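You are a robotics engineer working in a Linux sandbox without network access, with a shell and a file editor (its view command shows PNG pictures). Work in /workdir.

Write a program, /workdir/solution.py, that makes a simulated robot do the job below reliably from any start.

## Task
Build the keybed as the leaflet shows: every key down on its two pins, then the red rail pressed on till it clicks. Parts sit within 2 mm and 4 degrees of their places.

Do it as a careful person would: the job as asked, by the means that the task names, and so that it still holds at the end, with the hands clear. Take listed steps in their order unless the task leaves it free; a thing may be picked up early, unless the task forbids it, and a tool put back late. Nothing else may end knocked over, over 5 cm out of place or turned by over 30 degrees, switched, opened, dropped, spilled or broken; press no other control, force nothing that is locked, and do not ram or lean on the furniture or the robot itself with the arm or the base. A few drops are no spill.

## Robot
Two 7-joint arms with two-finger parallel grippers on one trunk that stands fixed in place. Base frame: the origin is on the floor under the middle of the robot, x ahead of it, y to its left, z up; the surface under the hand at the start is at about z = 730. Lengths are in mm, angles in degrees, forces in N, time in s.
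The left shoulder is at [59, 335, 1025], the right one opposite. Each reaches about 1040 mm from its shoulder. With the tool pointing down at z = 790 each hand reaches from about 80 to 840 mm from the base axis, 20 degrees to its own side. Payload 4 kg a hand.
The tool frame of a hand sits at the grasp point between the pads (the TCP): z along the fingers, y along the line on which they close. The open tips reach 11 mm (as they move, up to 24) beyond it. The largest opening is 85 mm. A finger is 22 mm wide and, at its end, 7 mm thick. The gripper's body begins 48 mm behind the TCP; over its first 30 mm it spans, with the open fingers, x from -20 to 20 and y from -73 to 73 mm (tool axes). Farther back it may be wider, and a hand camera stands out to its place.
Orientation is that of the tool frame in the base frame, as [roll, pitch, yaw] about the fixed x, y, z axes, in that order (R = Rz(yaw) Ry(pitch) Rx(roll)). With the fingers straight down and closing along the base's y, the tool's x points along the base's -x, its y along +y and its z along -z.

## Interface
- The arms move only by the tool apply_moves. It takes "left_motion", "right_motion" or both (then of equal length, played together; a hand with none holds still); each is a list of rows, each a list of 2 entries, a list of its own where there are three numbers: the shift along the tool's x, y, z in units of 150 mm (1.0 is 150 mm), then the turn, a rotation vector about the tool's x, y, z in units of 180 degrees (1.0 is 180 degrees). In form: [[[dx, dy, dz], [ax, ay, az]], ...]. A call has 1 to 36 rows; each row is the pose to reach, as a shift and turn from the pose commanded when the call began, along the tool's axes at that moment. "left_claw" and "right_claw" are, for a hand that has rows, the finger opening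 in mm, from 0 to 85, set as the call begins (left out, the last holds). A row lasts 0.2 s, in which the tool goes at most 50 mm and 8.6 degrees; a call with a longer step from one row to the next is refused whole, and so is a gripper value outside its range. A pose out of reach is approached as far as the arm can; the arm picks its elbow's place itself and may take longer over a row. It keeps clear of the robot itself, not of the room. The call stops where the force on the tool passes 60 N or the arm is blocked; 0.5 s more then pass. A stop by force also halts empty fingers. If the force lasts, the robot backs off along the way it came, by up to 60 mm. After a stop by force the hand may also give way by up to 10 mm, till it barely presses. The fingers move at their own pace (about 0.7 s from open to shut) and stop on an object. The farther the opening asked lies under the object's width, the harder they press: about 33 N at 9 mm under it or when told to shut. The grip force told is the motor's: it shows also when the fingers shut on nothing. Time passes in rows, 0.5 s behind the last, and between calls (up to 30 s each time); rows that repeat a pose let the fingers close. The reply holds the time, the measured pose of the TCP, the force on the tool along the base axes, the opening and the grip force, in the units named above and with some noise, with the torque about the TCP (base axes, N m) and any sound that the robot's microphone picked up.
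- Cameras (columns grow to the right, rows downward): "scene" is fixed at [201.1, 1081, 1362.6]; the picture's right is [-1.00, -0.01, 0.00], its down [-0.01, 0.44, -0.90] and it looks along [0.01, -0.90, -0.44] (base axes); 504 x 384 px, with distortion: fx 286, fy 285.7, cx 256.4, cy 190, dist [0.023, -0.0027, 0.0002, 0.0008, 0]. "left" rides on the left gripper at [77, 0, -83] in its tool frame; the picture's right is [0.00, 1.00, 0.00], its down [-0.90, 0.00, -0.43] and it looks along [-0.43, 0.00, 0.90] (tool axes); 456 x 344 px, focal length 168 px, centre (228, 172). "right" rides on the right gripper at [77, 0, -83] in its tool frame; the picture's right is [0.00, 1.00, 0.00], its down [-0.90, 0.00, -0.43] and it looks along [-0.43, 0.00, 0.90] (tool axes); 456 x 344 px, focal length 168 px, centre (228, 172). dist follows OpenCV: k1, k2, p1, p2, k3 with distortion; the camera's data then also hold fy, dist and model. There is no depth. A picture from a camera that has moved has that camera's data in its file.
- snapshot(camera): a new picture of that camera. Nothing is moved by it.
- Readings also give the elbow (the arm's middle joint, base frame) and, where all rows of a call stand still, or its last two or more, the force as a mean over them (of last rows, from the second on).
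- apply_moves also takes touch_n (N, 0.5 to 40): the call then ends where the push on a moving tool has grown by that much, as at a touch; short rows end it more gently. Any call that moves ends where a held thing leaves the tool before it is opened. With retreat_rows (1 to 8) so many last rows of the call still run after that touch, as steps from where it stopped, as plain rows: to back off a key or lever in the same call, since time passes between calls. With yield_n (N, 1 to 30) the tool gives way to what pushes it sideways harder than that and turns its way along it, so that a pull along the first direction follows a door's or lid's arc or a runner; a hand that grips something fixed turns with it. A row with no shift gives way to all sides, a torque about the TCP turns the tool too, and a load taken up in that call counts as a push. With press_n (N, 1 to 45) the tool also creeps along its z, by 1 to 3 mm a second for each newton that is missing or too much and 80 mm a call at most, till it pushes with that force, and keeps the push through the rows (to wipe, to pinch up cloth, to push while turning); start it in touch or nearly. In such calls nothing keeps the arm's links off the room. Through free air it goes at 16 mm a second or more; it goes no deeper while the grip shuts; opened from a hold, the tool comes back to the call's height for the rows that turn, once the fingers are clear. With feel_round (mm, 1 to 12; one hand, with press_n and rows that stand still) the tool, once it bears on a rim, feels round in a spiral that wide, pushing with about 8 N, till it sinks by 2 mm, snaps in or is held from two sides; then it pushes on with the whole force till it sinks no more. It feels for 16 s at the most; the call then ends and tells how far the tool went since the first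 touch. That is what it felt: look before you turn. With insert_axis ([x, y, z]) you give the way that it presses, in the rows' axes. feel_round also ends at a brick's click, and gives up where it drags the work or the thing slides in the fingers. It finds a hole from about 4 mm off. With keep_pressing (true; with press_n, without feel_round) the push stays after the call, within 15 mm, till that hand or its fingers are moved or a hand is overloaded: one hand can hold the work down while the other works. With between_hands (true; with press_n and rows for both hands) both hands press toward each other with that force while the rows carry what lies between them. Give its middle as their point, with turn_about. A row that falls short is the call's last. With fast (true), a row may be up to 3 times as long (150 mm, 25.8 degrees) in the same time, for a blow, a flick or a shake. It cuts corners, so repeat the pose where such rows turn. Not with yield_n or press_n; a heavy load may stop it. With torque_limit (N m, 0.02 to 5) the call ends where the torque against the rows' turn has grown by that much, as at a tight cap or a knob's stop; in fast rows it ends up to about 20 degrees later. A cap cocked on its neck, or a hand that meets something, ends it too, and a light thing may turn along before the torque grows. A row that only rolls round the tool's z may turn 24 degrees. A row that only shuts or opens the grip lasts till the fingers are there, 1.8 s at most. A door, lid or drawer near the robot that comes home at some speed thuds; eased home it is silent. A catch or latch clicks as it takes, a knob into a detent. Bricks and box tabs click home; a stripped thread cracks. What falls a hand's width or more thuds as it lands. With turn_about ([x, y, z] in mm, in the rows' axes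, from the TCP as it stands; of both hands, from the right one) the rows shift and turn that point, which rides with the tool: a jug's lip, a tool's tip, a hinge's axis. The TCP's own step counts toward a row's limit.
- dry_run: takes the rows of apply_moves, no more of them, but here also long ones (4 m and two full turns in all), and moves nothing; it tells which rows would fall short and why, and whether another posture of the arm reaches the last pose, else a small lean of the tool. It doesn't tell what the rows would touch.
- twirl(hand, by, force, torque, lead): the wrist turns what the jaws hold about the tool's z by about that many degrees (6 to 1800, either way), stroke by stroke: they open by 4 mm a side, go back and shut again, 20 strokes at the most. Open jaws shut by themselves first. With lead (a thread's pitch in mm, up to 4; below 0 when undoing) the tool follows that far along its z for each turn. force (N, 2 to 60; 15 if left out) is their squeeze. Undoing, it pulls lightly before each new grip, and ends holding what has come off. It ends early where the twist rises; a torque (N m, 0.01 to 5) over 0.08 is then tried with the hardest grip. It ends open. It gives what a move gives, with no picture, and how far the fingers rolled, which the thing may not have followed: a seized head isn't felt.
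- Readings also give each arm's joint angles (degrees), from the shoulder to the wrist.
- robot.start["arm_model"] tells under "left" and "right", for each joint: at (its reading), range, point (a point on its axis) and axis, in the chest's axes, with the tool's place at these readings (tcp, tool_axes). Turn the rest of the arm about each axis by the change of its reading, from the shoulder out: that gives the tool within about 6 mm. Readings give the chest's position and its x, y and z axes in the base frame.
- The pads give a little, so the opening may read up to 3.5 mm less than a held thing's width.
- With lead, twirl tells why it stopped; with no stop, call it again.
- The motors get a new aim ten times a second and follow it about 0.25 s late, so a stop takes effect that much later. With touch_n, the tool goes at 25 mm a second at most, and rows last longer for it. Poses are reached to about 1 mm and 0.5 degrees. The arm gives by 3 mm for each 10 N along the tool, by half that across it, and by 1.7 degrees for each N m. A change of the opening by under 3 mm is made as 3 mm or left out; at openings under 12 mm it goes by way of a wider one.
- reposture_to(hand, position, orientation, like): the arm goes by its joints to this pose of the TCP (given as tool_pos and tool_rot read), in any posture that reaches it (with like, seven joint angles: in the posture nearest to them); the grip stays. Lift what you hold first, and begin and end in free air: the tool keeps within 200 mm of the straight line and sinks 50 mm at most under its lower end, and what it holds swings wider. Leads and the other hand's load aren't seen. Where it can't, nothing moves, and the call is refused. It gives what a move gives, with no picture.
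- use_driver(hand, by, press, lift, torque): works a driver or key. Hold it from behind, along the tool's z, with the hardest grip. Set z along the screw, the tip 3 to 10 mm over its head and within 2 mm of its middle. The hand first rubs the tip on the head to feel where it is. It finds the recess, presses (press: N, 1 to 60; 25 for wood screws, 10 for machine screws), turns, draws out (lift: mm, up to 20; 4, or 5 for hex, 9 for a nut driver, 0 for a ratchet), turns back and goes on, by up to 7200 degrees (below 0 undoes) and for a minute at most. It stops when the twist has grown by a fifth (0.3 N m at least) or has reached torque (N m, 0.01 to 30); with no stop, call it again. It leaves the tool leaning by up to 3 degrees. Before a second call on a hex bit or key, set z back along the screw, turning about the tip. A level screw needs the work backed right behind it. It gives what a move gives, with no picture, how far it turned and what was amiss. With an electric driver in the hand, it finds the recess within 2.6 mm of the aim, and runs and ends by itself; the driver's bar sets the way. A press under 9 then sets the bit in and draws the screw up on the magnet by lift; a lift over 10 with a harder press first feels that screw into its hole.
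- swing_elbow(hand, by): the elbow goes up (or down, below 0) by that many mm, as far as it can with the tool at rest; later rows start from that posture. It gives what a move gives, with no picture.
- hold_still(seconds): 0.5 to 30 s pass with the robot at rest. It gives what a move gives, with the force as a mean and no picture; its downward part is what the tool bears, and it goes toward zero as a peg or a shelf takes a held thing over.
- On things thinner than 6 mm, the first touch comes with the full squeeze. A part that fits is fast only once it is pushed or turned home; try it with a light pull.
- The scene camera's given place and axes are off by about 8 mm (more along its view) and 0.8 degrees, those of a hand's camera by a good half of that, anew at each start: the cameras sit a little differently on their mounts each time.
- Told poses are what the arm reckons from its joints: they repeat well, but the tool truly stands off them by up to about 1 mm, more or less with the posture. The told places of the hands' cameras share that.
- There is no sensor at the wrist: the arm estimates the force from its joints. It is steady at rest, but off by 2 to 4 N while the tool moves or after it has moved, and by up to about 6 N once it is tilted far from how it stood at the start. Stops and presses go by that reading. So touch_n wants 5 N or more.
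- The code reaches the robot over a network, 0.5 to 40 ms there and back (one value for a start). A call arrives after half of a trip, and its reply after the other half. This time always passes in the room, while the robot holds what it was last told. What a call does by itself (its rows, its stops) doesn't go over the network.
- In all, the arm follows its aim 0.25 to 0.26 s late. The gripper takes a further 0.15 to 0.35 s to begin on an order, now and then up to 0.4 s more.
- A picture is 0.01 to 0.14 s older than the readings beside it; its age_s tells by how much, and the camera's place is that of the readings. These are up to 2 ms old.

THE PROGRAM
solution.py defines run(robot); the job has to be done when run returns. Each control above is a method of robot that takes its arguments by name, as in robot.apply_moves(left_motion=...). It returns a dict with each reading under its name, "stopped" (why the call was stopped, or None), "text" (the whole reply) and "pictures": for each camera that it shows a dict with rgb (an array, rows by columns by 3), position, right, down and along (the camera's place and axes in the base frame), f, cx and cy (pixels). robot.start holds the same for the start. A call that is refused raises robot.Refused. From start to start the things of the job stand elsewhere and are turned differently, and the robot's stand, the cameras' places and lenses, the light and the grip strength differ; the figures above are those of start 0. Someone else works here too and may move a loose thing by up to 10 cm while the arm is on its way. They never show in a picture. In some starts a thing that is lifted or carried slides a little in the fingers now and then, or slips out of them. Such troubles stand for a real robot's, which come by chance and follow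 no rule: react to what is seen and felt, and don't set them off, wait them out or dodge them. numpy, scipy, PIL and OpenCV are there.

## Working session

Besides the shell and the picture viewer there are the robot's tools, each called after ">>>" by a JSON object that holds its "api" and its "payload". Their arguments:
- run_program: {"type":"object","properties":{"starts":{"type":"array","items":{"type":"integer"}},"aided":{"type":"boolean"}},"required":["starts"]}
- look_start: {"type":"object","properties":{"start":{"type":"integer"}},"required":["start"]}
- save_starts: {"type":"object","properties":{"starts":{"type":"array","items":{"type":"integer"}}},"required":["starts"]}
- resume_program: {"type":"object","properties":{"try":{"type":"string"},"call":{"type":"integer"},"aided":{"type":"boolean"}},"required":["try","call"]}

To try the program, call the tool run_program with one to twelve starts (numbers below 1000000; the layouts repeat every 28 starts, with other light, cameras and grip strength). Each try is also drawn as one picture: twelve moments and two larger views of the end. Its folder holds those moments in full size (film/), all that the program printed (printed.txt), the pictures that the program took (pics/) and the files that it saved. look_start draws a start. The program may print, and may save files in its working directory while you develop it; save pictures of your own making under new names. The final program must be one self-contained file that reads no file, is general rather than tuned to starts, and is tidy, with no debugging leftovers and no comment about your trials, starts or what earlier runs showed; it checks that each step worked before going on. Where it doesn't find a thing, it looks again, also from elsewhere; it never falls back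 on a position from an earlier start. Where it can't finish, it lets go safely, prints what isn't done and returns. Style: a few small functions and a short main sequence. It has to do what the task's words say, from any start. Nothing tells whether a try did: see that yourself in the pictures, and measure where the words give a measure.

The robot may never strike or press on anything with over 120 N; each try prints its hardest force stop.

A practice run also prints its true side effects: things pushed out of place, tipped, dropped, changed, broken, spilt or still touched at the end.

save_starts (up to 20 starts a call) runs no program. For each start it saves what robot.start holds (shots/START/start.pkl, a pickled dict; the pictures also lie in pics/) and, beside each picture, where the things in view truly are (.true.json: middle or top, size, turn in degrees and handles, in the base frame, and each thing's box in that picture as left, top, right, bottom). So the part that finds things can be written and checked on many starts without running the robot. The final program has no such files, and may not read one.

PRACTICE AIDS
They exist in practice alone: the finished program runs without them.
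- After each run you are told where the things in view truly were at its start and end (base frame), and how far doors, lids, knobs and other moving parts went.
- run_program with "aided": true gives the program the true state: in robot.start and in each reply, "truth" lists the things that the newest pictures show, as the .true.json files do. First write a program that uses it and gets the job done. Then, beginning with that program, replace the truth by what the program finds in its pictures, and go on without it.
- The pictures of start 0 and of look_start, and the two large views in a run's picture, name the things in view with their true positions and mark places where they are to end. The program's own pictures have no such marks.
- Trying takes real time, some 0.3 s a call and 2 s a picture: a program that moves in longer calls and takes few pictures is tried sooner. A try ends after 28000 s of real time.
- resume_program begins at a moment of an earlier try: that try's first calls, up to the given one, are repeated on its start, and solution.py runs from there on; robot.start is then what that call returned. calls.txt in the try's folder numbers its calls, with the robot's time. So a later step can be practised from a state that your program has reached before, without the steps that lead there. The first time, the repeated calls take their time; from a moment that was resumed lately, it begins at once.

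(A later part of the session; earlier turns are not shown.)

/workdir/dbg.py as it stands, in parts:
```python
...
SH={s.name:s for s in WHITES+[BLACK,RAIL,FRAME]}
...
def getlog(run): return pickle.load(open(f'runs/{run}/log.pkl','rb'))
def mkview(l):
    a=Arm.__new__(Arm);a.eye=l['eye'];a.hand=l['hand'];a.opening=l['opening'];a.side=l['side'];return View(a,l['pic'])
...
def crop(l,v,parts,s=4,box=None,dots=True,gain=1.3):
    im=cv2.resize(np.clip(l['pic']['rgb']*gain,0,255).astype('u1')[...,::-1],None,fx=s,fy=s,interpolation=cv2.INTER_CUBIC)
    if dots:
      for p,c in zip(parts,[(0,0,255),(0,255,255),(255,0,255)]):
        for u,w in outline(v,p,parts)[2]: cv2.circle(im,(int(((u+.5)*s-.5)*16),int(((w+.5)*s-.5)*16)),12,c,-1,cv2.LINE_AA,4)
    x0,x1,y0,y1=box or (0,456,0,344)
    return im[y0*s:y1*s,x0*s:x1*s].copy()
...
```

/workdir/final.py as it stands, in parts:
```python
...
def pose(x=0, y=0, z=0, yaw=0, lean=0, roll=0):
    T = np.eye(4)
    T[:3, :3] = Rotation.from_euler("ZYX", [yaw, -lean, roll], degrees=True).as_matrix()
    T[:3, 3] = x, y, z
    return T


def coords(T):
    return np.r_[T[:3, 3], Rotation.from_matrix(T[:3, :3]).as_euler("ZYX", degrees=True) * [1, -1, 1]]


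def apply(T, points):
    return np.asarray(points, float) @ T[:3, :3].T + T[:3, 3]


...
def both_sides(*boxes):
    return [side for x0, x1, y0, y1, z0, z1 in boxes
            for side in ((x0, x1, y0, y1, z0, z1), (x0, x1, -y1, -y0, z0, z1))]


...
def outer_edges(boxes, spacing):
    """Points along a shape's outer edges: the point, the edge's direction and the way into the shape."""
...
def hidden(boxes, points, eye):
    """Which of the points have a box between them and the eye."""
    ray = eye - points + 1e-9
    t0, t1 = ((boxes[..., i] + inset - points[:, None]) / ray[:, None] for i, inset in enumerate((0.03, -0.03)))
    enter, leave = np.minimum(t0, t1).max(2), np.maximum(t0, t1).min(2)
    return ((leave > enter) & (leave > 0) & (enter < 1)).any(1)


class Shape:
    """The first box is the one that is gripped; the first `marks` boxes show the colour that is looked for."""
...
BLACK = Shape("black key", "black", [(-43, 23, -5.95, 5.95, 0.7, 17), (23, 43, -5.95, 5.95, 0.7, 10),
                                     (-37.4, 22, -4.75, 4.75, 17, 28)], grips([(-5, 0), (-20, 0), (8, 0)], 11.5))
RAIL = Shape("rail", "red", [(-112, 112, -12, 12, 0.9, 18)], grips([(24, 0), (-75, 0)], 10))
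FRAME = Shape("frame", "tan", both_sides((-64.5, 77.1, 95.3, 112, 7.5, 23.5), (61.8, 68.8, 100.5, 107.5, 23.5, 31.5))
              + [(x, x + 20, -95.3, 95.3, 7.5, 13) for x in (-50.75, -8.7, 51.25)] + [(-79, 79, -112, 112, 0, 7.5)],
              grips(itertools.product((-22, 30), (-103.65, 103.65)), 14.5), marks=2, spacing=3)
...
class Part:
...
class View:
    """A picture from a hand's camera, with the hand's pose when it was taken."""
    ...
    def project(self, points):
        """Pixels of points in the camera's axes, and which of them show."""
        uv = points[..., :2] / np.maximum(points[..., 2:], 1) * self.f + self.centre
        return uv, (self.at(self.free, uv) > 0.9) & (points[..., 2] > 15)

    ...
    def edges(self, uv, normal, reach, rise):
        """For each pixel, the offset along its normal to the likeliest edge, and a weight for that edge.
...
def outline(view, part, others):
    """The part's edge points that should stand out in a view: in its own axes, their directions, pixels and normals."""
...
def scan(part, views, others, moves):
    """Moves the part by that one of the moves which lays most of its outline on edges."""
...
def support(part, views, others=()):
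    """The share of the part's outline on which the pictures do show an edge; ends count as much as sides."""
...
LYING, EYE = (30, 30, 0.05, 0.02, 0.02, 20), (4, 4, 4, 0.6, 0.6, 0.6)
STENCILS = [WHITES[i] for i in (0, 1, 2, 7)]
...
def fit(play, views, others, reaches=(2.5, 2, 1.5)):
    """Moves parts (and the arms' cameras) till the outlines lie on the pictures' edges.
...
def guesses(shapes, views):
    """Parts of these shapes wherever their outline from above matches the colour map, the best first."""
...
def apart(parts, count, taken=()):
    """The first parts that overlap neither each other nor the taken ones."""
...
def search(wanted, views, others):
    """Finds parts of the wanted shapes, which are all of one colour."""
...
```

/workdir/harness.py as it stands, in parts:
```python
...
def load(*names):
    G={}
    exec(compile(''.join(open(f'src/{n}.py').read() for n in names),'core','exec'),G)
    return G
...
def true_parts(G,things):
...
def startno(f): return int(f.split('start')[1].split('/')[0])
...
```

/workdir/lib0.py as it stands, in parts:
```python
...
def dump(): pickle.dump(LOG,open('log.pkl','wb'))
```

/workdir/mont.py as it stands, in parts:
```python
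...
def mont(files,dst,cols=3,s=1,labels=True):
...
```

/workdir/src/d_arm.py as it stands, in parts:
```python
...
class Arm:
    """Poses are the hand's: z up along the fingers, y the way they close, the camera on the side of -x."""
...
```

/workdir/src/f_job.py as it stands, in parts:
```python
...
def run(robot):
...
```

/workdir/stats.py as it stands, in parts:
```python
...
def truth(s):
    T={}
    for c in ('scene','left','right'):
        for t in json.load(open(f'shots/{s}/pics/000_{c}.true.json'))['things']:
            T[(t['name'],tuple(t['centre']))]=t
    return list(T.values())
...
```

```bash
cd /workdir; for s in 1 2 3 5 7 10 19 21 27; do echo "$s: "; grep -E "set_on|install" runs/012_start$s/log.txt | python -c "
import sys,re
o=''
for l in sys.stdin:
    if 'install' in l: o+=' |'+l.split()[2][:2]
    else:
        v=eval(re.search(r'set_on (\[.*?\])',l).group(1));t=l.split()[-2:]
        o+=f' ({v[0]},{v[1]},{v[3]} {t[1]}'+('!' if t[0]=='True' else '')+')'
print(o)"; done
```

```text
1: 
 |C3 (1.2,-0.3,-0.2 4.6!) (2.2,-0.3,0.2 5.1!) (-1.4,-0.4,0.3 0.2) |D (-0.5,-0.1,-0.4 0.1) |E (0.5,-0.1,-0.1 -0.3) |F (-0.6,0.0,-0.1 0.0) |G (0.5,0.4,-0.3 4.7!) (2.3,0.1,0.2 5.6!) (-1.3,-0.3,0.2 -0.2) |A (0.6,0.3,-0.2 4.8!) (0.9,-0.3,0.4 5.2!) (-1.7,0.0,0.0 -0.8) |B (0.1,-0.4,0.1 -0.3) |C4 (0.2,-0.4,-0.0 0.3) |bl (-0.1,-0.3,-0.0 -0.1) |bl (-0.2,0.1,0.1 -0.0) |bl (0.2,0.0,0.2 0.4) |bl (-0.3,0.2,0.3 -0.0) |bl (0.2,0.0,0.2 0.0) |ra (0.2,0.5,-0.2 5.7!) |ra |ra
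2: 
 |C3 (-0.4,-0.2,0.4 -0.2) |D (0.2,0.0,-0.3 0.1) |E (0.1,0.4,-0.1 0.4) |F (-0.4,0.1,-0.3 0.1) |G |G (-0.1,-0.2,0.1 -0.1) |A (0.0,-0.1,0.2 -0.1) |B (-0.8,-0.0,0.2 0.1) |C4 (-0.1,-0.3,-0.1 0.3) |bl (-0.1,0.2,-0.1 0.3) |bl (-0.1,-0.0,-0.2 0.1) |bl (0.1,-0.4,-0.2 0.4) |bl (-0.4,0.5,0.1 -0.2) |bl (-0.5,0.1,0.0 0.4) |ra (-0.3,0.2,0.3 9.6!) (1.8,-1.3,0.1 10.7!) (-0.9,0.8,-0.0 10.0!) (0.0,0.0,-0.5 10.5!) |ra (0.1,0.9,-0.1 7.3!) |ra
3: 
 |C3 (0.1,-0.2,-0.2 0.4) |D (-0.2,0.2,0.3 0.3) |E (-0.5,0.2,-0.3 0.5) |F (-0.1,0.0,0.4 0.1) |G (0.1,0.1,0.1 0.2) |A (-0.2,0.0,-0.2 0.1) |B (-0.2,0.5,-0.0 0.3) |C4 (-0.3,0.2,0.1 0.0) |bl (0.2,-0.0,-0.0 0.3) |bl (-0.1,-0.5,0.1 0.5) |bl (-0.3,0.2,0.1 -0.3) |bl (-0.1,-0.5,0.0 -0.7) |bl (-0.2,0.1,0.0 -0.1) |ra (0.9,0.9,0.2 7.6!)
5: 
 |C3 (-0.1,0.3,0.2 3.1!) (2.5,1.1,0.1 5.4!) (-1.4,0.4,0.2 -0.3) |D (0.0,-0.6,0.0 -0.1) |E (-0.2,0.1,0.0 -0.4) |F |F (-0.7,-0.5,-0.1 -0.6) |G (0.2,-0.1,-0.1 -0.2) |A (-0.4,-0.1,0.1 0.5) |B (0.2,0.4,0.0 5.0!) (2.2,0.5,0.2 8.4!) (-1.7,0.4,0.0 0.4) |C4 (-0.1,-0.1,-0.0 -0.3) |bl |bl (-0.6,-0.3,-0.3 0.4) |bl (1.0,-0.1,-0.0 6.1!) (2.3,0.3,-0.2 6.1!) (-0.9,0.5,0.1 0.1) |bl |bl (0.0,0.0,-0.3 -0.2) |bl |bl (-0.4,-0.3,-0.3 -0.1) |bl (-0.1,-0.2,0.0 -0.3) |ra (0.1,0.6,0.1 6.5!) |ra |ra
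7: 
 |C3 (-0.8,-0.2,-0.1 0.2) |D |D (0.2,0.3,-0.1 0.7) |E (-0.0,0.0,-0.1 0.3) |F (0.1,0.3,-0.1 0.2) |G (-0.6,-0.1,-0.0 -0.2) |A (0.1,-0.1,0.2 -0.6) |B (0.2,-0.2,-0.0 -0.4) |C4 (-0.3,-0.1,-0.2 -0.4) |bl (0.0,0.4,-0.1 -0.4) |bl (0.1,-0.2,0.0 -0.8) |bl (0.3,-0.4,-0.2 0.6) |bl (0.4,-0.0,-0.1 0.1) |bl (0.3,0.0,0.1 0.1) |ra (-0.5,-0.3,-0.0 10.0!) (0.3,0.7,0.3 6.0!)
10: 
 |C3 (-0.0,0.5,-0.4 -0.0) |D (-0.2,0.3,-0.1 -0.2) |E (-0.1,0.4,-0.4 0.4) |F (0.3,-0.1,-0.3 -0.6) |G (0.2,0.2,-0.4 0.1) |A (-0.1,0.2,-0.1 -0.2) |B (-0.1,-0.3,0.3 0.0) |C4 (0.1,0.3,-0.2 -0.4) |bl (0.3,0.2,-0.3 -0.3) |bl (-0.2,0.5,0.2 -0.1) |bl (0.2,-0.1,0.1 -0.2) |bl (-0.5,-0.2,-0.2 0.7) |bl (0.5,-0.5,0.1 -0.9) |ra (0.1,0.3,0.5 6.3!) |ra
19: 
 |C3 |C3 (-0.1,0.0,0.0 0.2) |D (-0.0,-0.0,-0.4 -0.1) |E (-0.1,-0.3,-0.2 -0.2) |F (0.1,0.1,0.2 0.1) |G (0.0,-0.5,-0.1 -0.1) |A (0.2,-0.3,0.1 -0.0) |B (-0.2,0.2,0.3 0.3) |C4 (0.1,-0.4,0.1 0.2) |bl (0.1,-0.0,-0.1 0.5) |bl (-0.3,-0.3,0.0 -0.1) |bl |bl |bl
21: 
 |C3 (-0.0,1.0,-0.3 -0.0) |D (0.1,0.4,0.3 -0.1) |E (-0.3,0.1,0.2 0.3) |F (1.9,0.2,0.0 4.8) (2.9,0.3,0.2 5.0!) (-1.0,-0.4,0.2 -0.5) |G (-0.2,0.0,0.4 0.2) |A (-0.1,0.1,-0.1 0.4) |A |A
27: 
 |C3 (0.0,0.2,-0.1 0.4) |D |D (-0.1,0.1,0.0 -0.1) |E (-0.7,0.0,0.1 0.7) |F (-0.6,-0.2,0.1 0.4) |G (0.1,-0.6,0.1 -0.5) |A (-0.2,0.3,-0.0 0.5) |B (0.2,0.4,0.0 0.2) |C4 (-0.1,0.2,-0.4 0.1) |bl (-0.0,-0.5,-0.3 -0.4) |bl (0.1,0.2,0.1 0.1) |bl (-0.2,0.3,-0.0 -0.4) |bl (-0.0,0.2,-0.2 -0.0) |bl (0.4,0.1,0.2 0.4) |ra (-0.0,1.0,0.1 9.2!) (2.3,-0.3,-0.3 10.9!) (-0.9,0.5,0.0 6.2!) |ra |ra
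```

```bash
cd /workdir; cat > t13.py <<'E'
from dbg import *
def moved(run):
    L=getlog(run);known={}
    for t in truth(int(run.split('start')[1])%28):
        if 'piano' in t['name'] or 'rail' in t['name'] or 'frame' in t['name']: known[(t['name'],tuple(t['centre']))]=1
    for n,l in enumerate(L):
        if 'hold' in l: continue
        for t in l['truth'] or []:
            if not ('piano' in t['name'] or 'rail' in t['name'] or 'frame' in t['name']): continue
            if any(k[0]==t['name'] and norm(np.subtract(k[1],t['centre']))<2.5 for k in known): continue
            known[(t['name'],tuple(t['centre']))]=1
            if t['centre'][2] in (751,757,763) and not t.get('tilt'): continue
            print(' ',n,'call',l['call'],t['name'],t['centre'],t.get('yaw'),'tilt',t.get('tilt'),t.get('foot_top_z'))
for s in sys.argv[2:]: print(s);moved(f'{sys.argv[1]}_start{s}')
E
python t13.py 012 2 5 7 19 27; grep -E "take|lay |MISHAP" runs/012_start5/log.txt | cut -c1-120 | tail -22;  grep -E "take|lay |MISHAP" runs/012_start19/log.txt | cut -c1-120 | tail -9
```

```text
2
  37 call 142 g piano key [544.0, -341.0, 738.0] -92.0 tilt 0 [730.0, 747.0]
  87 call 343 black piano key [540.0, 100.0, 744.0] -90.0 tilt 0 [730.0, 758.0]
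  93 call 381 black piano key [615.0, 100.0, 744.0] -70.0 tilt 0 [730.0, 758.0]
5
  22 call 61 f piano key [541.0, -125.0, 738.0] -110.0 tilt 0 [730.0, 747.0]
  24 call 72 keybed frame [708.0, -184.0, 747.0] -92.0 tilt 0 [730.0, 764.0]
  42 call 159 f piano key [480.0, -128.0, 738.0] -105.0 tilt 0 [730.0, 747.0]
  72 call 257 a piano key [565.0, 25.0, 738.0] 111.0 tilt 0 [730.0, 747.0]
  90 call 344 black piano key [521.0, 30.0, 744.0] 114.0 tilt 0 [730.0, 758.0]
  124 call 452 black piano key [579.0, 107.0, 744.0] 60.0 tilt 0 [730.0, 758.0]
  150 call 529 black piano key [675.0, -30.0, 744.0] 142.0 tilt 0 [730.0, 758.0]
  176 call 609 black piano key [640.0, 50.0, 744.0] -90.0 tilt 0 [730.0, 758.0]
7
  72 call 274 high c piano key [565.0, 125.0, 738.0] -50.0 tilt 0 [730.0, 747.0]
  98 call 423 key rail [640.0, -275.0, 739.0] -60.0 tilt 0 [730.0, 748.0]
19
  20 call 49 low c piano key [509.0, -116.0, 738.0] -86.0 tilt 0 [730.0, 747.0]
  83 call 322 black piano key [542.0, -95.0, 736.0] -99.0 tilt 90 [730.0, 742.0]
27
  22 call 60 b piano key [515.0, -175.0, 738.0] -170.0 tilt 0 [730.0, 747.0]
  24 call 74 g piano key [540.0, -350.0, 738.0] 30.0 tilt 0 [730.0, 747.0]
  26 call 87 black piano key [516.0, -375.0, 744.0] 30.0 tilt 0 [730.0, 758.0]
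  28 call 99 keybed frame [668.0, -246.0, 747.0] -173.0 tilt 0 [730.0, 764.0]
  31 call 118 low c piano key [715.0, -75.0, 738.0] 89.0 tilt 0 [730.0, 747.0]
  36 call 145 d piano key [597.0, 16.0, 738.0] -89.0 tilt 0 [730.0, 747.0]
  98 call 412 black piano key [640.0, 100.0, 744.0] -50.0 tilt 0 [730.0, 758.0]
[249] lay [565.0, 25.0, 730.0, -160.0, -0.0, 0.0]
[253] take right A key at [565.0, 25.0, 730.0, -160.0, -0.0, 0.0] grip [11.9, -1.7, 36.0, 180.0, -5.0, 0.0]
[275] take right B key at [549.1, -491.5, 730.0, 175.5, -0.0, 0.0] grip [-2.1, -5.0, 36.0, 0.0, 5.0, 0.0]
[308] take right C4 key at [528.9, -63.9, 730.0, -7.3, 0.0, 0.0] grip [0.0, 0.0, 35.1, 180.0, -0.0, 0.0]
[329] take right black key at [501.0, 60.0, 730.1, -177.6, -0.0, -0.0] grip [-24.2, 0.0, 37.1, 0.0, 10.0, 0.0]
[338] MISHAP the right arm was stopped on its way
[384] take right black key at [521.3, 29.9, 729.9, -155.6, -0.0, -0.0] grip [-22.1, 0.0, 36.5, 180.0, -5.0, 0.0]
[405] take right black key at [515.8, -448.8, 730.0, 5.2, 0.0, -0.0] grip [-22.1, 0.0, 36.5, 180.0, -5.0, 0.0]
[437] take right black key at [577.8, 122.2, 730.0, 137.3, 0.0, -0.0] grip [-7.1, 0.0, 36.5, 0.0, 5.0, 0.0]
[446] MISHAP the right arm was stopped on its way
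[492] take right black key at [578.9, 106.9, 730.0, 150.5, -0.0, -0.0] grip [-7.1, 0.0, 36.5, 0.0, 5.0, 0.0]
[513] take right black key at [659.8, 4.2, 730.0, -168.8, -0.0, -0.0] grip [-5.0, 0.0, 35.6, 0.0, -0.0, 0.0]
[523] MISHAP the right arm was stopped on its way
[569] take right black key at [675.5, -30.9, 730.1, -128.0, 0.0, 0.0] grip [-5.0, 0.0, 35.6, 0.0, -0.0, 0.0]
[590] take left black key at [678.0, 96.5, 730.2, -127.0, 0.0, 0.0] grip [8.0, 0.0, 35.6, 0.0, -0.0, 0.0]
[600] lay [640.0, 50.0, 730.0, 0.0, -0.0, 0.0]
[605] take right black key at [640.0, 50.0, 730.0, 0.0, -0.0, 0.0] grip [-22.1, 0.0, 36.5, 180.0, -5.0, 0.0]
[626] take right rail at [743.2, -481.3, 730.2, -40.0, -0.0, -0.0] grip [-81.2, 0.0, 36.1, 0.0, 15.0, 0.0]
[653] MISHAP the right arm was stopped on its way
[697] MISHAP no rail is to be seen
[741] MISHAP no rail is to be seen
[741] MISHAP too many mishaps
[262] take right black key at [457.7, 255.7, 730.0, 44.2, -0.0, -0.0] grip [-9.2, 0.0, 37.1, 180.0, -10.0, 0.0]
[282] take left black key at [669.3, 214.2, 730.0, -97.2, -0.0, -0.0] grip [-28.2, 0.0, 37.9, 0.0, 20.0, 0.0]
[305] take right black key at [368.3, -347.8, 730.0, 100.1, 0.0, 0.0] grip [-26.2, 0.0, 37.6, 180.0, -15.0, 0.0]
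[316] MISHAP the right arm was stopped on its way
[362] take left black key at [276.3, -22.6, 730.0, 14.6, 0.0, -0.0] grip [-17.0, 0.0, 37.9, 0.0, 30.0, 0.0]
[370] MISHAP the black key is not in the fingers
[416] take left black key at [658.5, 298.7, 730.0, -89.9, -0.0, -0.0] grip [-30.2, 0.0, 38.0, 180.0, -25.0, 0.0]
[423] MISHAP the fingers came down on something beside the black key
[423] MISHAP too many mishaps
```

```bash
cd /workdir; grep -E "survey|MISHAP" runs/012_start14/log.txt | cut -c1-700; grep -E "survey" runs/012_start19/log.txt | cut -c1-600 | tail -2; grep -E "survey|frame moved" runs/012_start21/log.txt | cut -c1-130 | head -16; python - <<'E'
from dbg import *
L=getlog('012_start14')
mont([cv2.resize(l['pic']['rgb'][...,::-1],None,fx=.66,fy=.66,interpolation=cv2.INTER_AREA) for l in L[:20]],'v/a.png',5)
E
```

```text
[45] survey wall 784 fr[663.0, -46.0, 98.0]0.22 C4[529.0, 88.0, -7.0]0.31 A [375.0, 103.0, -106.0]0.22 bl[497.0, 145.0, 5.0]0.29 bl[487.0, 212.0, -140.0]0.26 bl[322.0, -166.0, -16.0]0.26 bl[600.0, 206.0, 25.0]0.24 bl[437.0, -347.0, -79.0]0.24[[-84.5, -3.1, 81.9, 89.9, 0.0, 154.7], [-67.6, -0.3, 69.3, 89.6, 0.0, 155.8]] 59s
[45] MISHAP no C3 key is to be seen
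[89] survey wall 784 fr[663.0, -46.0, 98.0]0.31 C4[530.0, 88.0, -7.0]0.48 A [376.0, 103.0, -106.0]0.47 F [457.0, -43.0, -5.0]0.34 bl[599.0, 206.0, 25.0]0.43 bl[487.0, 212.0, -140.0]0.40 bl[497.0, 145.0, 5.0]0.37 bl[681.0, 90.0, 155.0]0.34 bl[283.0, -35.0, -170.0]0.29[[-84.3, -3.3, 81.9, 89.9, -0.0, 154.7], [-77.9, 7.2, 66.4, 90.4, -0.9, 154.0]] 50s
[89] MISHAP no C3 key is to be seen
[133] MISHAP the frame is not to be seen
[133] MISHAP too many mishaps
[362] survey wall 779 fr[670.0, -102.0, 14.0]0.63 ra[649.0, -378.0, 55.0]0.54 bl[768.0, 129.0, 84.0]0.56 bl[693.0, 77.0, 163.0]0.56 bl[276.0, -23.0, 15.0]0.27[[-75.0, 3.1, 84.7, 90.0, 0.0, 154.7], [-80.5, -1.3, 83.3, 90.3, 0.7, 154.2]] 14s
[416] survey wall 779 fr[670.0, -102.0, 14.0]0.64 ra[649.0, -378.0, 55.0]0.54 bl[768.0, 129.0, 84.0]0.61 bl[693.0, 77.0, 163.0]0.56 bl[659.0, 299.0, -90.0]0.27[[-75.0, 3.1, 84.7, 90.0, 0.0, 154.7], [-80.5, -1.3, 83.3, 90.3, 0.7, 154.2]] 14s
[45] survey wall 891 fr[719.0, -19.0, 15.0]0.56 ra[742.0, -285.0, -90.0]0.55 C4[511.0, 72.0, 24.0]0.68 C3[525.0, -48.0, -0.0]0.65 
[56]   refine view 22 frame moved [-0.1, 0.5, 0.1, 0.0, 0.0, -0.0] at [718.5, -18.9, 729.9, 14.9, -0.0, -0.0] support 0.52
[60]   refine view 23 frame moved [0.4, -1.0, 0.1, 0.2, 0.0, -0.0] at [719.2, -19.7, 729.9, 15.1, -0.0, -0.0] support 0.49
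[78]   refine view 26 frame moved [-0.6, 1.6, 0.0, -0.1, 0.0, -0.0] at [718.1, -18.3, 730.0, 15.0, -0.0, -0.0] support 0.51
[82]   refine view 27 frame moved [0.3, -0.4, 0.1, 0.1, 0.0, -0.0] at [718.5, -18.6, 730.1, 15.0, -0.0, -0.0] support 0.47
[98]   refine view 30 frame moved [-0.1, 0.3, 0.0, 0.0, 0.0, 0.0] at [718.4, -18.3, 730.1, 15.1, -0.0, -0.0] support 0.5
[102]   refine view 31 frame moved [0.1, 0.1, 0.0, 0.0, 0.0, -0.0] at [718.4, -18.2, 730.1, 15.1, 0.0, -0.0] support 0.47
[119]   refine view 34 frame moved [-0.3, -1.8, 0.0, -0.2, 0.0, -0.0] at [718.6, -20.0, 730.1, 14.9, 0.0, -0.0] support 0.51
[123]   refine view 35 frame moved [-0.3, -0.3, 0.1, 0.1, -0.0, -0.0] at [718.4, -20.4, 730.2, 15.0, 0.0, -0.1] support 0.57
[125]   refine view 36 frame moved [0.2, -0.1, 0.1, -0.1, 0.0, -0.0] at [718.7, -20.5, 730.3, 14.9, 0.0, -0.1] support 0.61
[129]   refine view 37 frame moved [-0.1, 0.0, 0.1, -0.0, -0.0, -0.0] at [718.5, -20.5, 730.4, 14.8, 0.0, -0.1] support 0.55
[131]   refine view 38 frame moved [0.1, -0.1, 0.1, 0.0, 0.0, -0.0] at [718.7, -20.6, 730.5, 14.8, 0.0, -0.1] support 0.63
[135]   refine view 39 frame moved [-0.2, -0.0, 0.1, 0.1, 0.0, -0.0] at [718.5, -20.7, 730.6, 14.9, 0.0, -0.1] support 0.64
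[151]   refine view 42 frame moved [0.3, 0.4, 0.1, 0.0, 0.0, -0.0] at [718.7, -20.3, 730.6, 14.9, 0.0, -0.1] support 0.63
[155]   refine view 43 frame moved [-0.2, -0.1, 0.1, -0.1, 0.0, -0.0] at [718.5, -20.4, 730.7, 14.8, 0.0, -0.1] support 0.63
[171]   refine view 46 frame moved [-0.3, -0.0, 0.0, -0.0, 0.0, -0.0] at [718.3, -20.5, 730.8, 14.8, 0.0, -0.1] support 0.64
```

View /workdir/v/a.png

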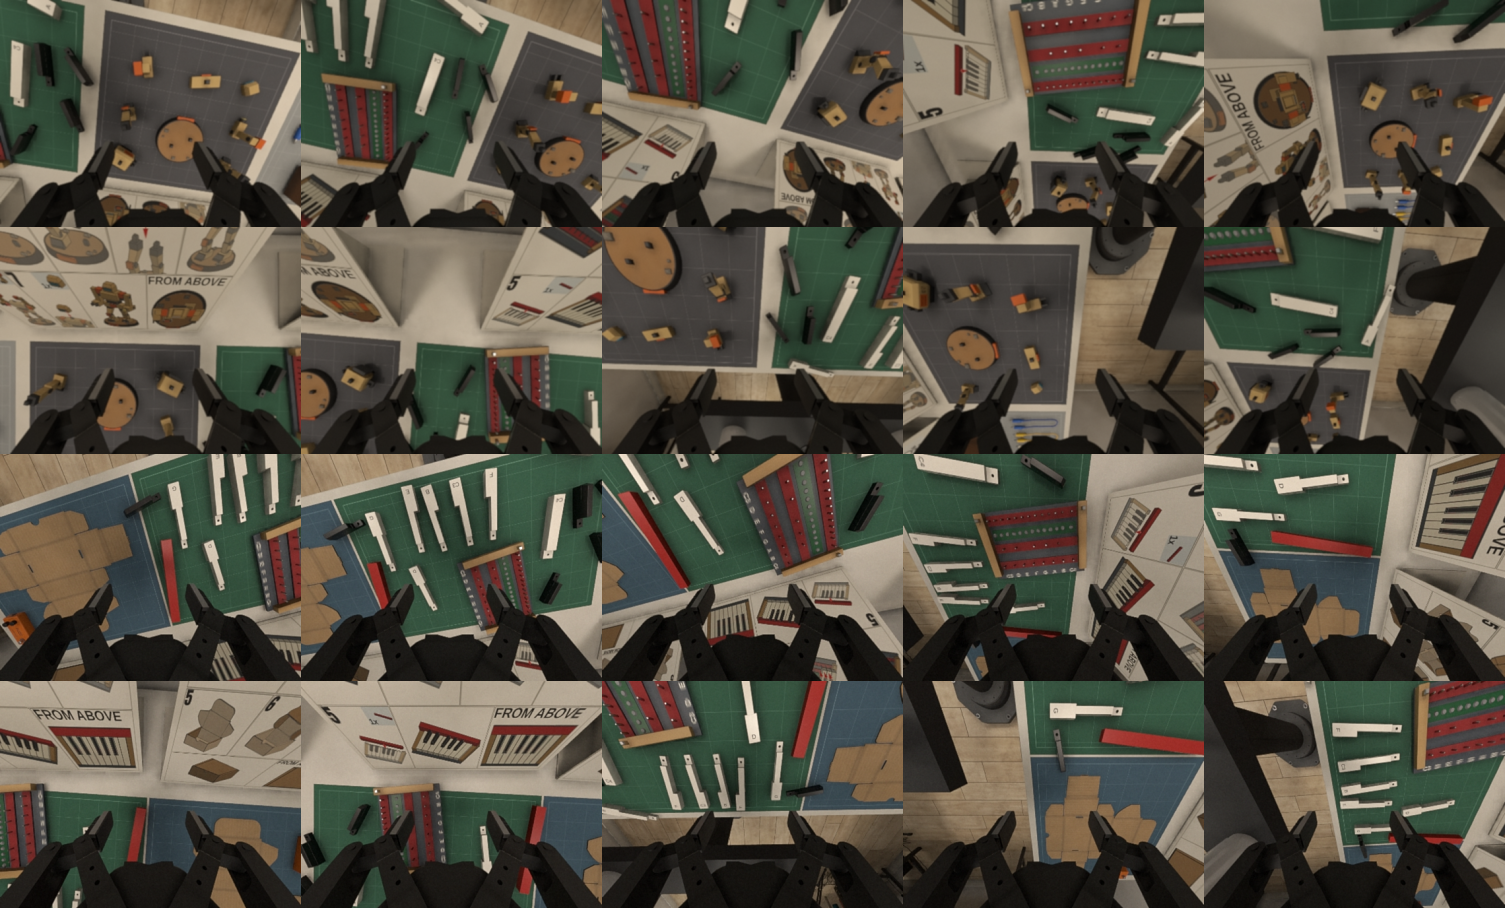

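```bash
cd /workdir; cat > t14.py <<'E'
from dbg import *
def survey_views(run,first=0):
    L=getlog(run);arms={};V=[]
    for l in L[first:first+20]:
        if l['side'] not in arms:
            a=Arm.__new__(Arm);a.eye=l['eye'];a.side=l['side'];arms[l['side']]=a
        a=arms[l['side']];a.hand=l['hand'];a.opening=l['opening'];V.append(View(a,l['pic']))
    return V,arms,L
if __name__=='__main__':
    V,arms,L=survey_views('012_start14');P=true_parts(G,truth(14));e0={k:a.eye for k,a in arms.items()}
    found=[]
    for shapes,count in (([FRAME],1),([RAIL],1),(STENCILS,8),([BLACK],3)): found+=apart(guesses(shapes,V),count,found)
    for r in found:
        p=min(P,key=lambda p:norm((p.pose-r.pose)[:2,3]));print(r.shape.name,p.shape.name,coords(inv(p.pose)@r.pose)[[0,1,3]].round())
    fit({**dict.fromkeys(P,(1,1,.05,.02,.02,1)),**dict.fromkeys(arms.values(),EYE)},V,P,(12,10,8,6,5,4,3,2,2))
    print([coords(a.eye).round(1) for a in arms.values()],[round(support(p,V,P),2) for p in P])
E
python t14.py; for s in 1 2 3 5 7 10 19 21 27; do grep -m1 survey runs/012_start$s/log.txt | grep -o '\[\[.*'; done
```

```text
frame frame [ 21.   4. 178.]
rail rail [ 1. -2. -1.]
C4 key C4 key [  4.   7. 179.]
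D key black key [-113. -329.   52.]
E key A key [-6. -5.  2.]
E key rail [-170.  132.   99.]
C4 key black key [225.  80.  67.]
C4 key black key [ 13.  33. 155.]
C4 key black key [ 332.  304. -117.]
C4 key black key [  13. -182. -128.]
black key black key [ 0.  4. -1.]
black key black key [ -7.  -1. 180.]
black key black key [ 4. -7. -2.]
[array([-84.3,  -3.3,  81.9,  89.9,   0. , 154.7]), array([-79.2,   0.9,  94.5,  90.2,   0.2, 154.4])] [np.float64(0.6), np.float64(0.7), np.float64(0.43), np.float64(0.69), np.float64(0.53), np.float64(0.68), np.float64(0.67), np.float64(0.48), np.float64(0.7), np.float64(0.38), np.float64(0.5), np.float64(0.44), np.float64(0.69), np.float64(0.63), np.float64(0.57)]
[[-78.1, 2.1, 84.3, 90.1, 0.1, 154.5], [-78.0, 1.0, 87.9, 89.7, 0.1, 154.4]] 62s
[[-80.5, 2.8, 78.5, 90.3, -0.3, 154.3], [-70.4, -2.5, 79.4, 90.2, 0.0, 154.6]] 60s
[[-73.5, 1.4, 83.1, 90.3, 0.1, 154.8], [-72.8, -4.8, 77.6, 89.4, -0.1, 154.3]] 60s
[[-79.3, 4.3, 84.5, 90.3, 0.4, 154.5], [-75.3, 1.3, 82.9, 90.2, 0.3, 155.0]] 65s
[[-76.9, 4.7, 79.3, 90.3, 0.1, 154.2], [-80.4, -2.3, 82.1, 90.3, -0.1, 154.1]] 63s
[[-77.1, -6.0, 86.4, 89.9, 0.3, 154.4], [-77.7, -2.0, 85.6, 89.5, -0.1, 154.0]] 62s
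[[-74.8, 3.1, 84.9, 90.0, 0.0, 154.7], [-80.5, -1.1, 83.2, 90.2, 0.7, 154.3]] 60s
[[-69.3, -0.1, 81.6, 90.4, 0.5, 154.9], [-80.6, -3.2, 87.0, 89.9, 0.0, 154.9]] 65s
[[-78.4, -0.0, 92.1, 89.9, -0.1, 155.1], [-77.1, -1.1, 82.0, 89.7, -0.1, 153.9]] 62s
```

```bash
cd /workdir; cat > t15.py <<'E'
from t14 import *
ims=[]
for s,side in ((1,'left'),(7,'right'),(21,'left')):
    V,arms,L=survey_views(f'012_start{s}');eye=[l['eye'] for l in L[20:] if l['side']==side][0]
    im=np.median([l['pic']['rgb'] for l in L[:20] if l['side']==side],0);k=5
    im=cv2.resize(np.clip(im*2.2,0,255).astype('u1')[...,::-1],None,fx=k,fy=k,interpolation=cv2.INTER_CUBIC)
    v=V[0]
    b=np.reshape(both_sides((-11,11,42.5,49.5,-11,26)),(-1,3,2));E=outer_edges(b,2)[:,0];E=E[~hidden(b,E,eye[:3,3])]
    c=apply(inv(eye),E);uv=c[:,:2]/c[:,2:]*v.f+v.centre
    for u,w in uv: cv2.circle(im,(int(((u+.5)*k-.5)*16),int(((w+.5)*k-.5)*16)),14,(0,0,255),-1,cv2.LINE_AA,4)
    ims.append(im[190*k:290*k,90*k:366*k])
mont(ims,'v/a.png',1)
E
python t15.py
```

```text
(no output)
```

View /workdir/v/a.png

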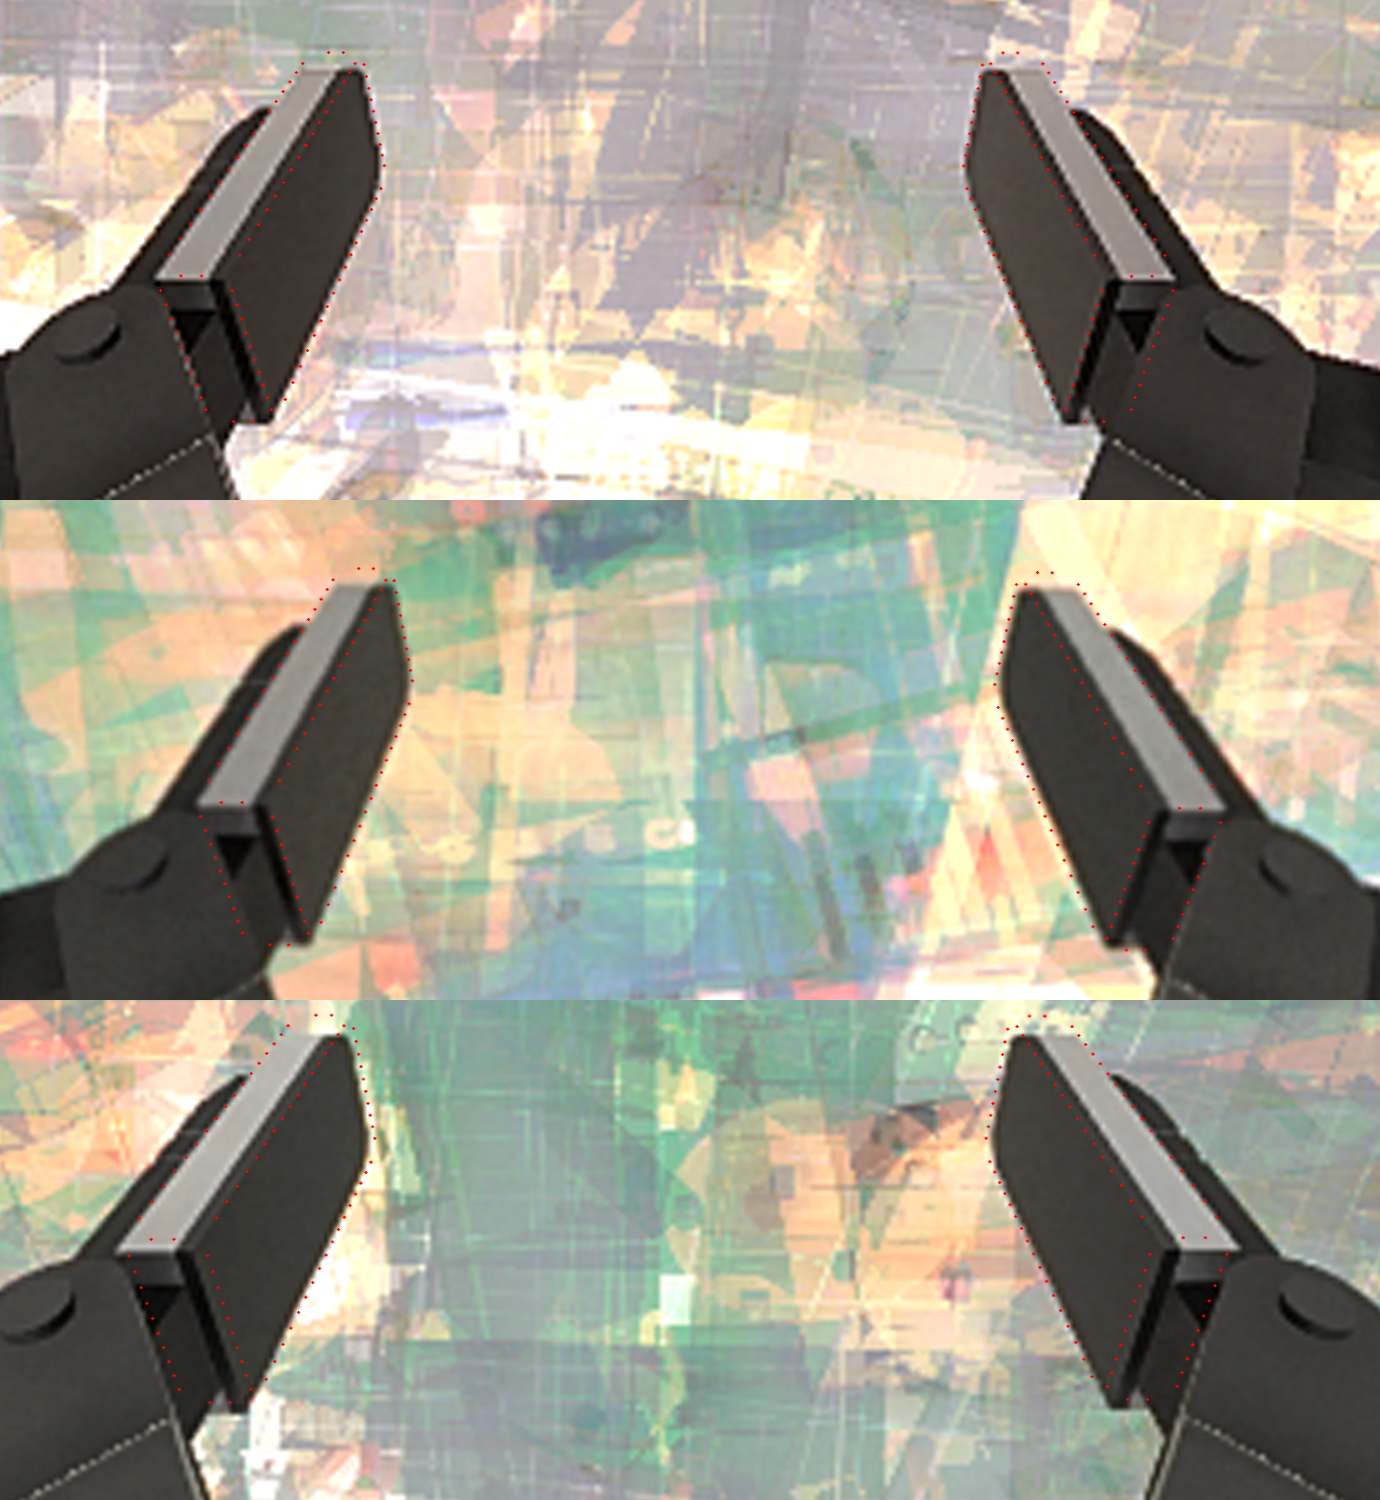

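```bash
cd /workdir; cat > t16.py <<'E'
from t14 import *
D=[]
for s in (1,2,3,5,7,10,19,21,27):
    L=getlog(f'012_start{s}')
    for side in ('left','right'):
        e=[l['eye'] for l in L[20:] if l['side']==side]
        if not e: continue
        ls=[l for l in L[:20] if l['side']==side]
        D.append((s,side,dict(ls[0]['pic'],rgb=np.median([l['pic']['rgb'] for l in ls],0)),ls[0]['eye'],e[0],np.mean([l['opening'] for l in ls])))
for f in SURV:
    L=pickle.load(open(f,'rb'));eyes,_=pickle.load(open(f.replace('log','cal'),'rb'))
    for side in ('left','right'):
        ls=[l for l in L if l['side']==side]
        if startno(f) in (29,33) and side=='right': continue
        D.append((startno(f),side,dict(ls[0]['pic'],rgb=np.median([l['pic']['rgb'] for l in ls],0)),ls[0]['eye'],eyes[side],np.mean([l['opening'] for l in ls])))
pickle.dump(D,open('pads.pkl','wb'))
E
python t16.py; cat > t17.py <<'E'
from t14 import *
D=pickle.load(open('pads.pkl','rb'))
def pview(pic,eye):
    a=Arm.__new__(Arm);a.eye=eye;a.hand=pose();a.opening=85;v=View(a,pic);v.free[:]=1;return v
V=[pview(d[2],d[4]) for d in D]
print(len(D),np.ptp([d[5] for d in D]))
b=np.array([-10.5,10.7,43.6,49.5,-10,25.5])
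def shape(b): 
    s=Shape('pads','grey',both_sides(tuple(b)),None,spacing=1);s.edges=outer_edges(s.boxes,1);return s
for it in range(4):
    sh=shape(b);R={}
    for v in V:
        pts,al,uv,n=outline(v,Part(sh,pose()),[]);off,w=v.edges(uv,n,2.5,False)
        for p,a,o,ww in zip(pts,al,off,w):
            k=tuple('xyz'[i] if a[i] else ('lo' if abs(abs(p[i])-b[2*i])<.01 or abs(p[i]-b[2*i])<.01 else 'hi') for i in range(3))
            R.setdefault(k,[]).append((o,ww,*p,*n[0]))
    for k,r in R.items(): r=np.array(r);print(k,len(r)//len(V),np.median(r[:,0]).round(2),r[:,0].std().round(2),r[:,1].mean().round(2))
    from scipy.optimize import least_squares
    obs=[]
    for v in V:
        pts,al,uv,n=outline(v,Part(sh,pose()),[]);off,w=v.edges(uv,n,2.5,False)
        fr=(np.c_[pts[:,0],abs(pts[:,1]),pts[:,2]]-b[::2])/(b[1::2]-b[::2]);obs.append((v,fr,np.sign(pts[:,1]),uv+n*off[:,None],n,w))
    def res(c):
        o=[]
        for v,fr,sg,t,n,w in obs:
            p=c[::2]+fr*(c[1::2]-c[::2]);p[:,1]*=sg;o.append(w*np.sum((v.project(apply(inv(v.camera),p))[0]-t)*n,1))
        return np.concatenate(o)
    b=least_squares(res,b,loss='cauchy',f_scale=.5).x;print(b.round(2))
E
python t17.py | tail -24
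```

```text
('lo', 'lo', 'z') 65 0.15 0.44 0.89
('lo', 'hi', 'z') 72 0.13 0.77 0.82
('hi', 'lo', 'z') 69 -0.02 0.31 0.91
[-11.72  12.32  43.47  48.87 -12.23  25.83]
('x', 'lo', 'lo') 38 -0.01 0.35 0.9
('x', 'lo', 'hi') 39 -0.3 0.88 0.84
('x', 'hi', 'hi') 44 -0.9 1.36 0.71
('lo', 'y', 'lo') 4 0.13 1.35 0.57
('lo', 'y', 'hi') 5 2.49 0.85 0.82
('hi', 'y', 'hi') 6 0.47 0.76 0.88
('lo', 'lo', 'z') 65 0.16 0.44 0.89
('lo', 'hi', 'z') 72 0.13 0.77 0.82
('hi', 'lo', 'z') 69 -0.03 0.31 0.91
[-11.73  12.3   43.46  48.86 -12.21  25.84]
('x', 'lo', 'lo') 38 -0.01 0.35 0.9
('x', 'lo', 'hi') 39 -0.3 0.89 0.84
('x', 'hi', 'hi') 44 -0.9 1.35 0.71
('lo', 'y', 'lo') 4 0.13 1.35 0.56
('lo', 'y', 'hi') 5 2.48 0.76 0.82
('hi', 'y', 'hi') 6 0.48 0.76 0.88
('lo', 'lo', 'z') 65 0.16 0.44 0.89
('lo', 'hi', 'z') 72 0.13 0.77 0.82
('hi', 'lo', 'z') 70 -0.03 0.31 0.91
[-11.73  12.3   43.46  48.86 -12.21  25.85]
```

```bash
cd /workdir; cat > t17.py <<'E'
from t14 import *
from scipy.optimize import least_squares
D=pickle.load(open('pads.pkl','rb'))
def pview(pic,eye):
    a=Arm.__new__(Arm);a.eye=eye;a.hand=pose();a.opening=85;v=View(a,pic);v.free[:]=1;return v
def lines(b):
    return [((-8,42.5,b[0]),(8,42.5,b[0])),((b[1],42.5,-6),(b[1],42.5,22)),((-11,b[2],-6),(-11,b[2],22)),((-11,b[3],6),(-11,b[3],22)),((-11,45,b[4]),(-11,48.5,b[4])),((-11,43.5,b[5]),(-11,48,b[5]))]
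def shape(b):
    s=Shape('pads','white',[(0,3,0,3,200,203)],None) if 0 else Shape.__new__(Shape)
    s.colour='grey';s.boxes=np.reshape([0,1,0,1,200,201],(1,3,2))
    s.edges=np.array([(p*[1,k,1],np.sign(np.subtract(e,a)),(1,1,1)) for a,e in lines(b) for p in np.linspace(a,e,12) for k in (1,-1)],float)
    return s
if __name__=='__main__':
  V=[pview(d[2],d[4]) for d in D]
  b=np.array([-10,11,43.8,49.5,25.3,-10])
  for it in range(4):
    sh=shape(b);obs=[]
    for v in V:
        P=sh.edges[:,0];uv=v.project(apply(inv(v.camera),P))[0];t=v.project(apply(inv(v.camera),P+.1*sh.edges[:,1]))[0]-uv;t/=norm(t,axis=1,keepdims=True);n=t[:,::-1]*[-1,1]
        off,w=v.edges(uv,n,2.5,False);obs.append((v,uv+n*off[:,None],n,w))
    def res(c):
        P=shape(c).edges[:,0]
        return np.concatenate([w*np.sum((v.project(apply(inv(v.camera),P))[0]-t)*n,1) for v,t,n,w in obs])
    r=least_squares(res,b,loss='cauchy',f_scale=.5);b=r.x;print(b.round(2),r.fun.reshape(len(V),6,-1).std((0,2)).round(2))
  PADS=shape(b);E=[]
  SH_=np.array([pose(*p) for p in itertools.product(np.arange(-16,16.1,1.5),repeat=3)])
  for d in D:
    v=pview(d[2],d[3]);p=Part(PADS,pose());t=time.time()
    scan(p,[v],[],SH_);fit({p:(9,9,9,.01,.01,.01)},[v],[])
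    eye=inv(p.pose)@d[3]
    # where the TCP is seen by the two calibrations
    e=apply(eye@inv(d[4]),(0,0,0));E.append(e)
    if norm(e)>1: print(d[0],d[1],e.round(1),p.pose[:3,3].round(1),round(support(p,[v]),2),round(time.time()-t,1))
  print(np.mean(E,0).round(2),np.std(E,0).round(2))
E
python t17.py
```

```text
[-10.2   10.42  44.07  49.36  26.62  -7.25] [0.28 0.27 0.28 0.31 0.55 1.  ]
[-10.19  10.41  44.07  49.36  26.68  -7.13] [0.28 0.27 0.27 0.31 0.47 0.42]
[-10.2   10.41  44.07  49.36  26.68  -7.12] [0.28 0.27 0.27 0.31 0.48 0.42]
[-10.19  10.41  44.07  49.36  26.68  -7.12] [0.28 0.27 0.27 0.31 0.48 0.42]
21 right [ 0.5 -0.1 -0.9] [ 4.5  3.1 -3.1] 0.74 0.2
29 left [ 1.  -0.  -1.1] [-7.5 -0.1 -6.6] 0.51 0.2
49 left [ 0.1  0.2 -1.2] [-1.6 -0.8  0.8] 0.65 0.2
[ 0.03 -0.   -0.  ] [0.25 0.17 0.46]
```

```bash
cd /workdir; cat > t18.py <<'E'
from dbg import *
def holds(L):
    out=[]
    for n,l in enumerate(L):
        if 'hold' in l:
            if not l['fits']: out.append([n])
            else: out[-1].append(n)
    return out
def hp(l): return Part(SH[l['hold']['name']],l['hand']@inv(l['hold']['grip']))
if __name__=='__main__':
  ims=[[],[]]
  for a in sys.argv[1:]:
    s,k=map(int,a.split(':'));L=getlog(f'012_start{s}');h=[h for h in holds(L) if len(h)>3][k]
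    for r,n in enumerate(h[:2]):
        l=L[n];im=crop(l,mkview(l),[hp(l)],3,(188,268,40,280));cv2.putText(im,f'{s}:{n}',(4,16),0,.6,(0,255,0),2);ims[r].append(im)
  mont(ims[0]+ims[1],'v/a.png',len(ims[0]))
E
python t18.py 1:0 1:1 1:2 5:0 5:1 5:2
```

```text
(no output)
```

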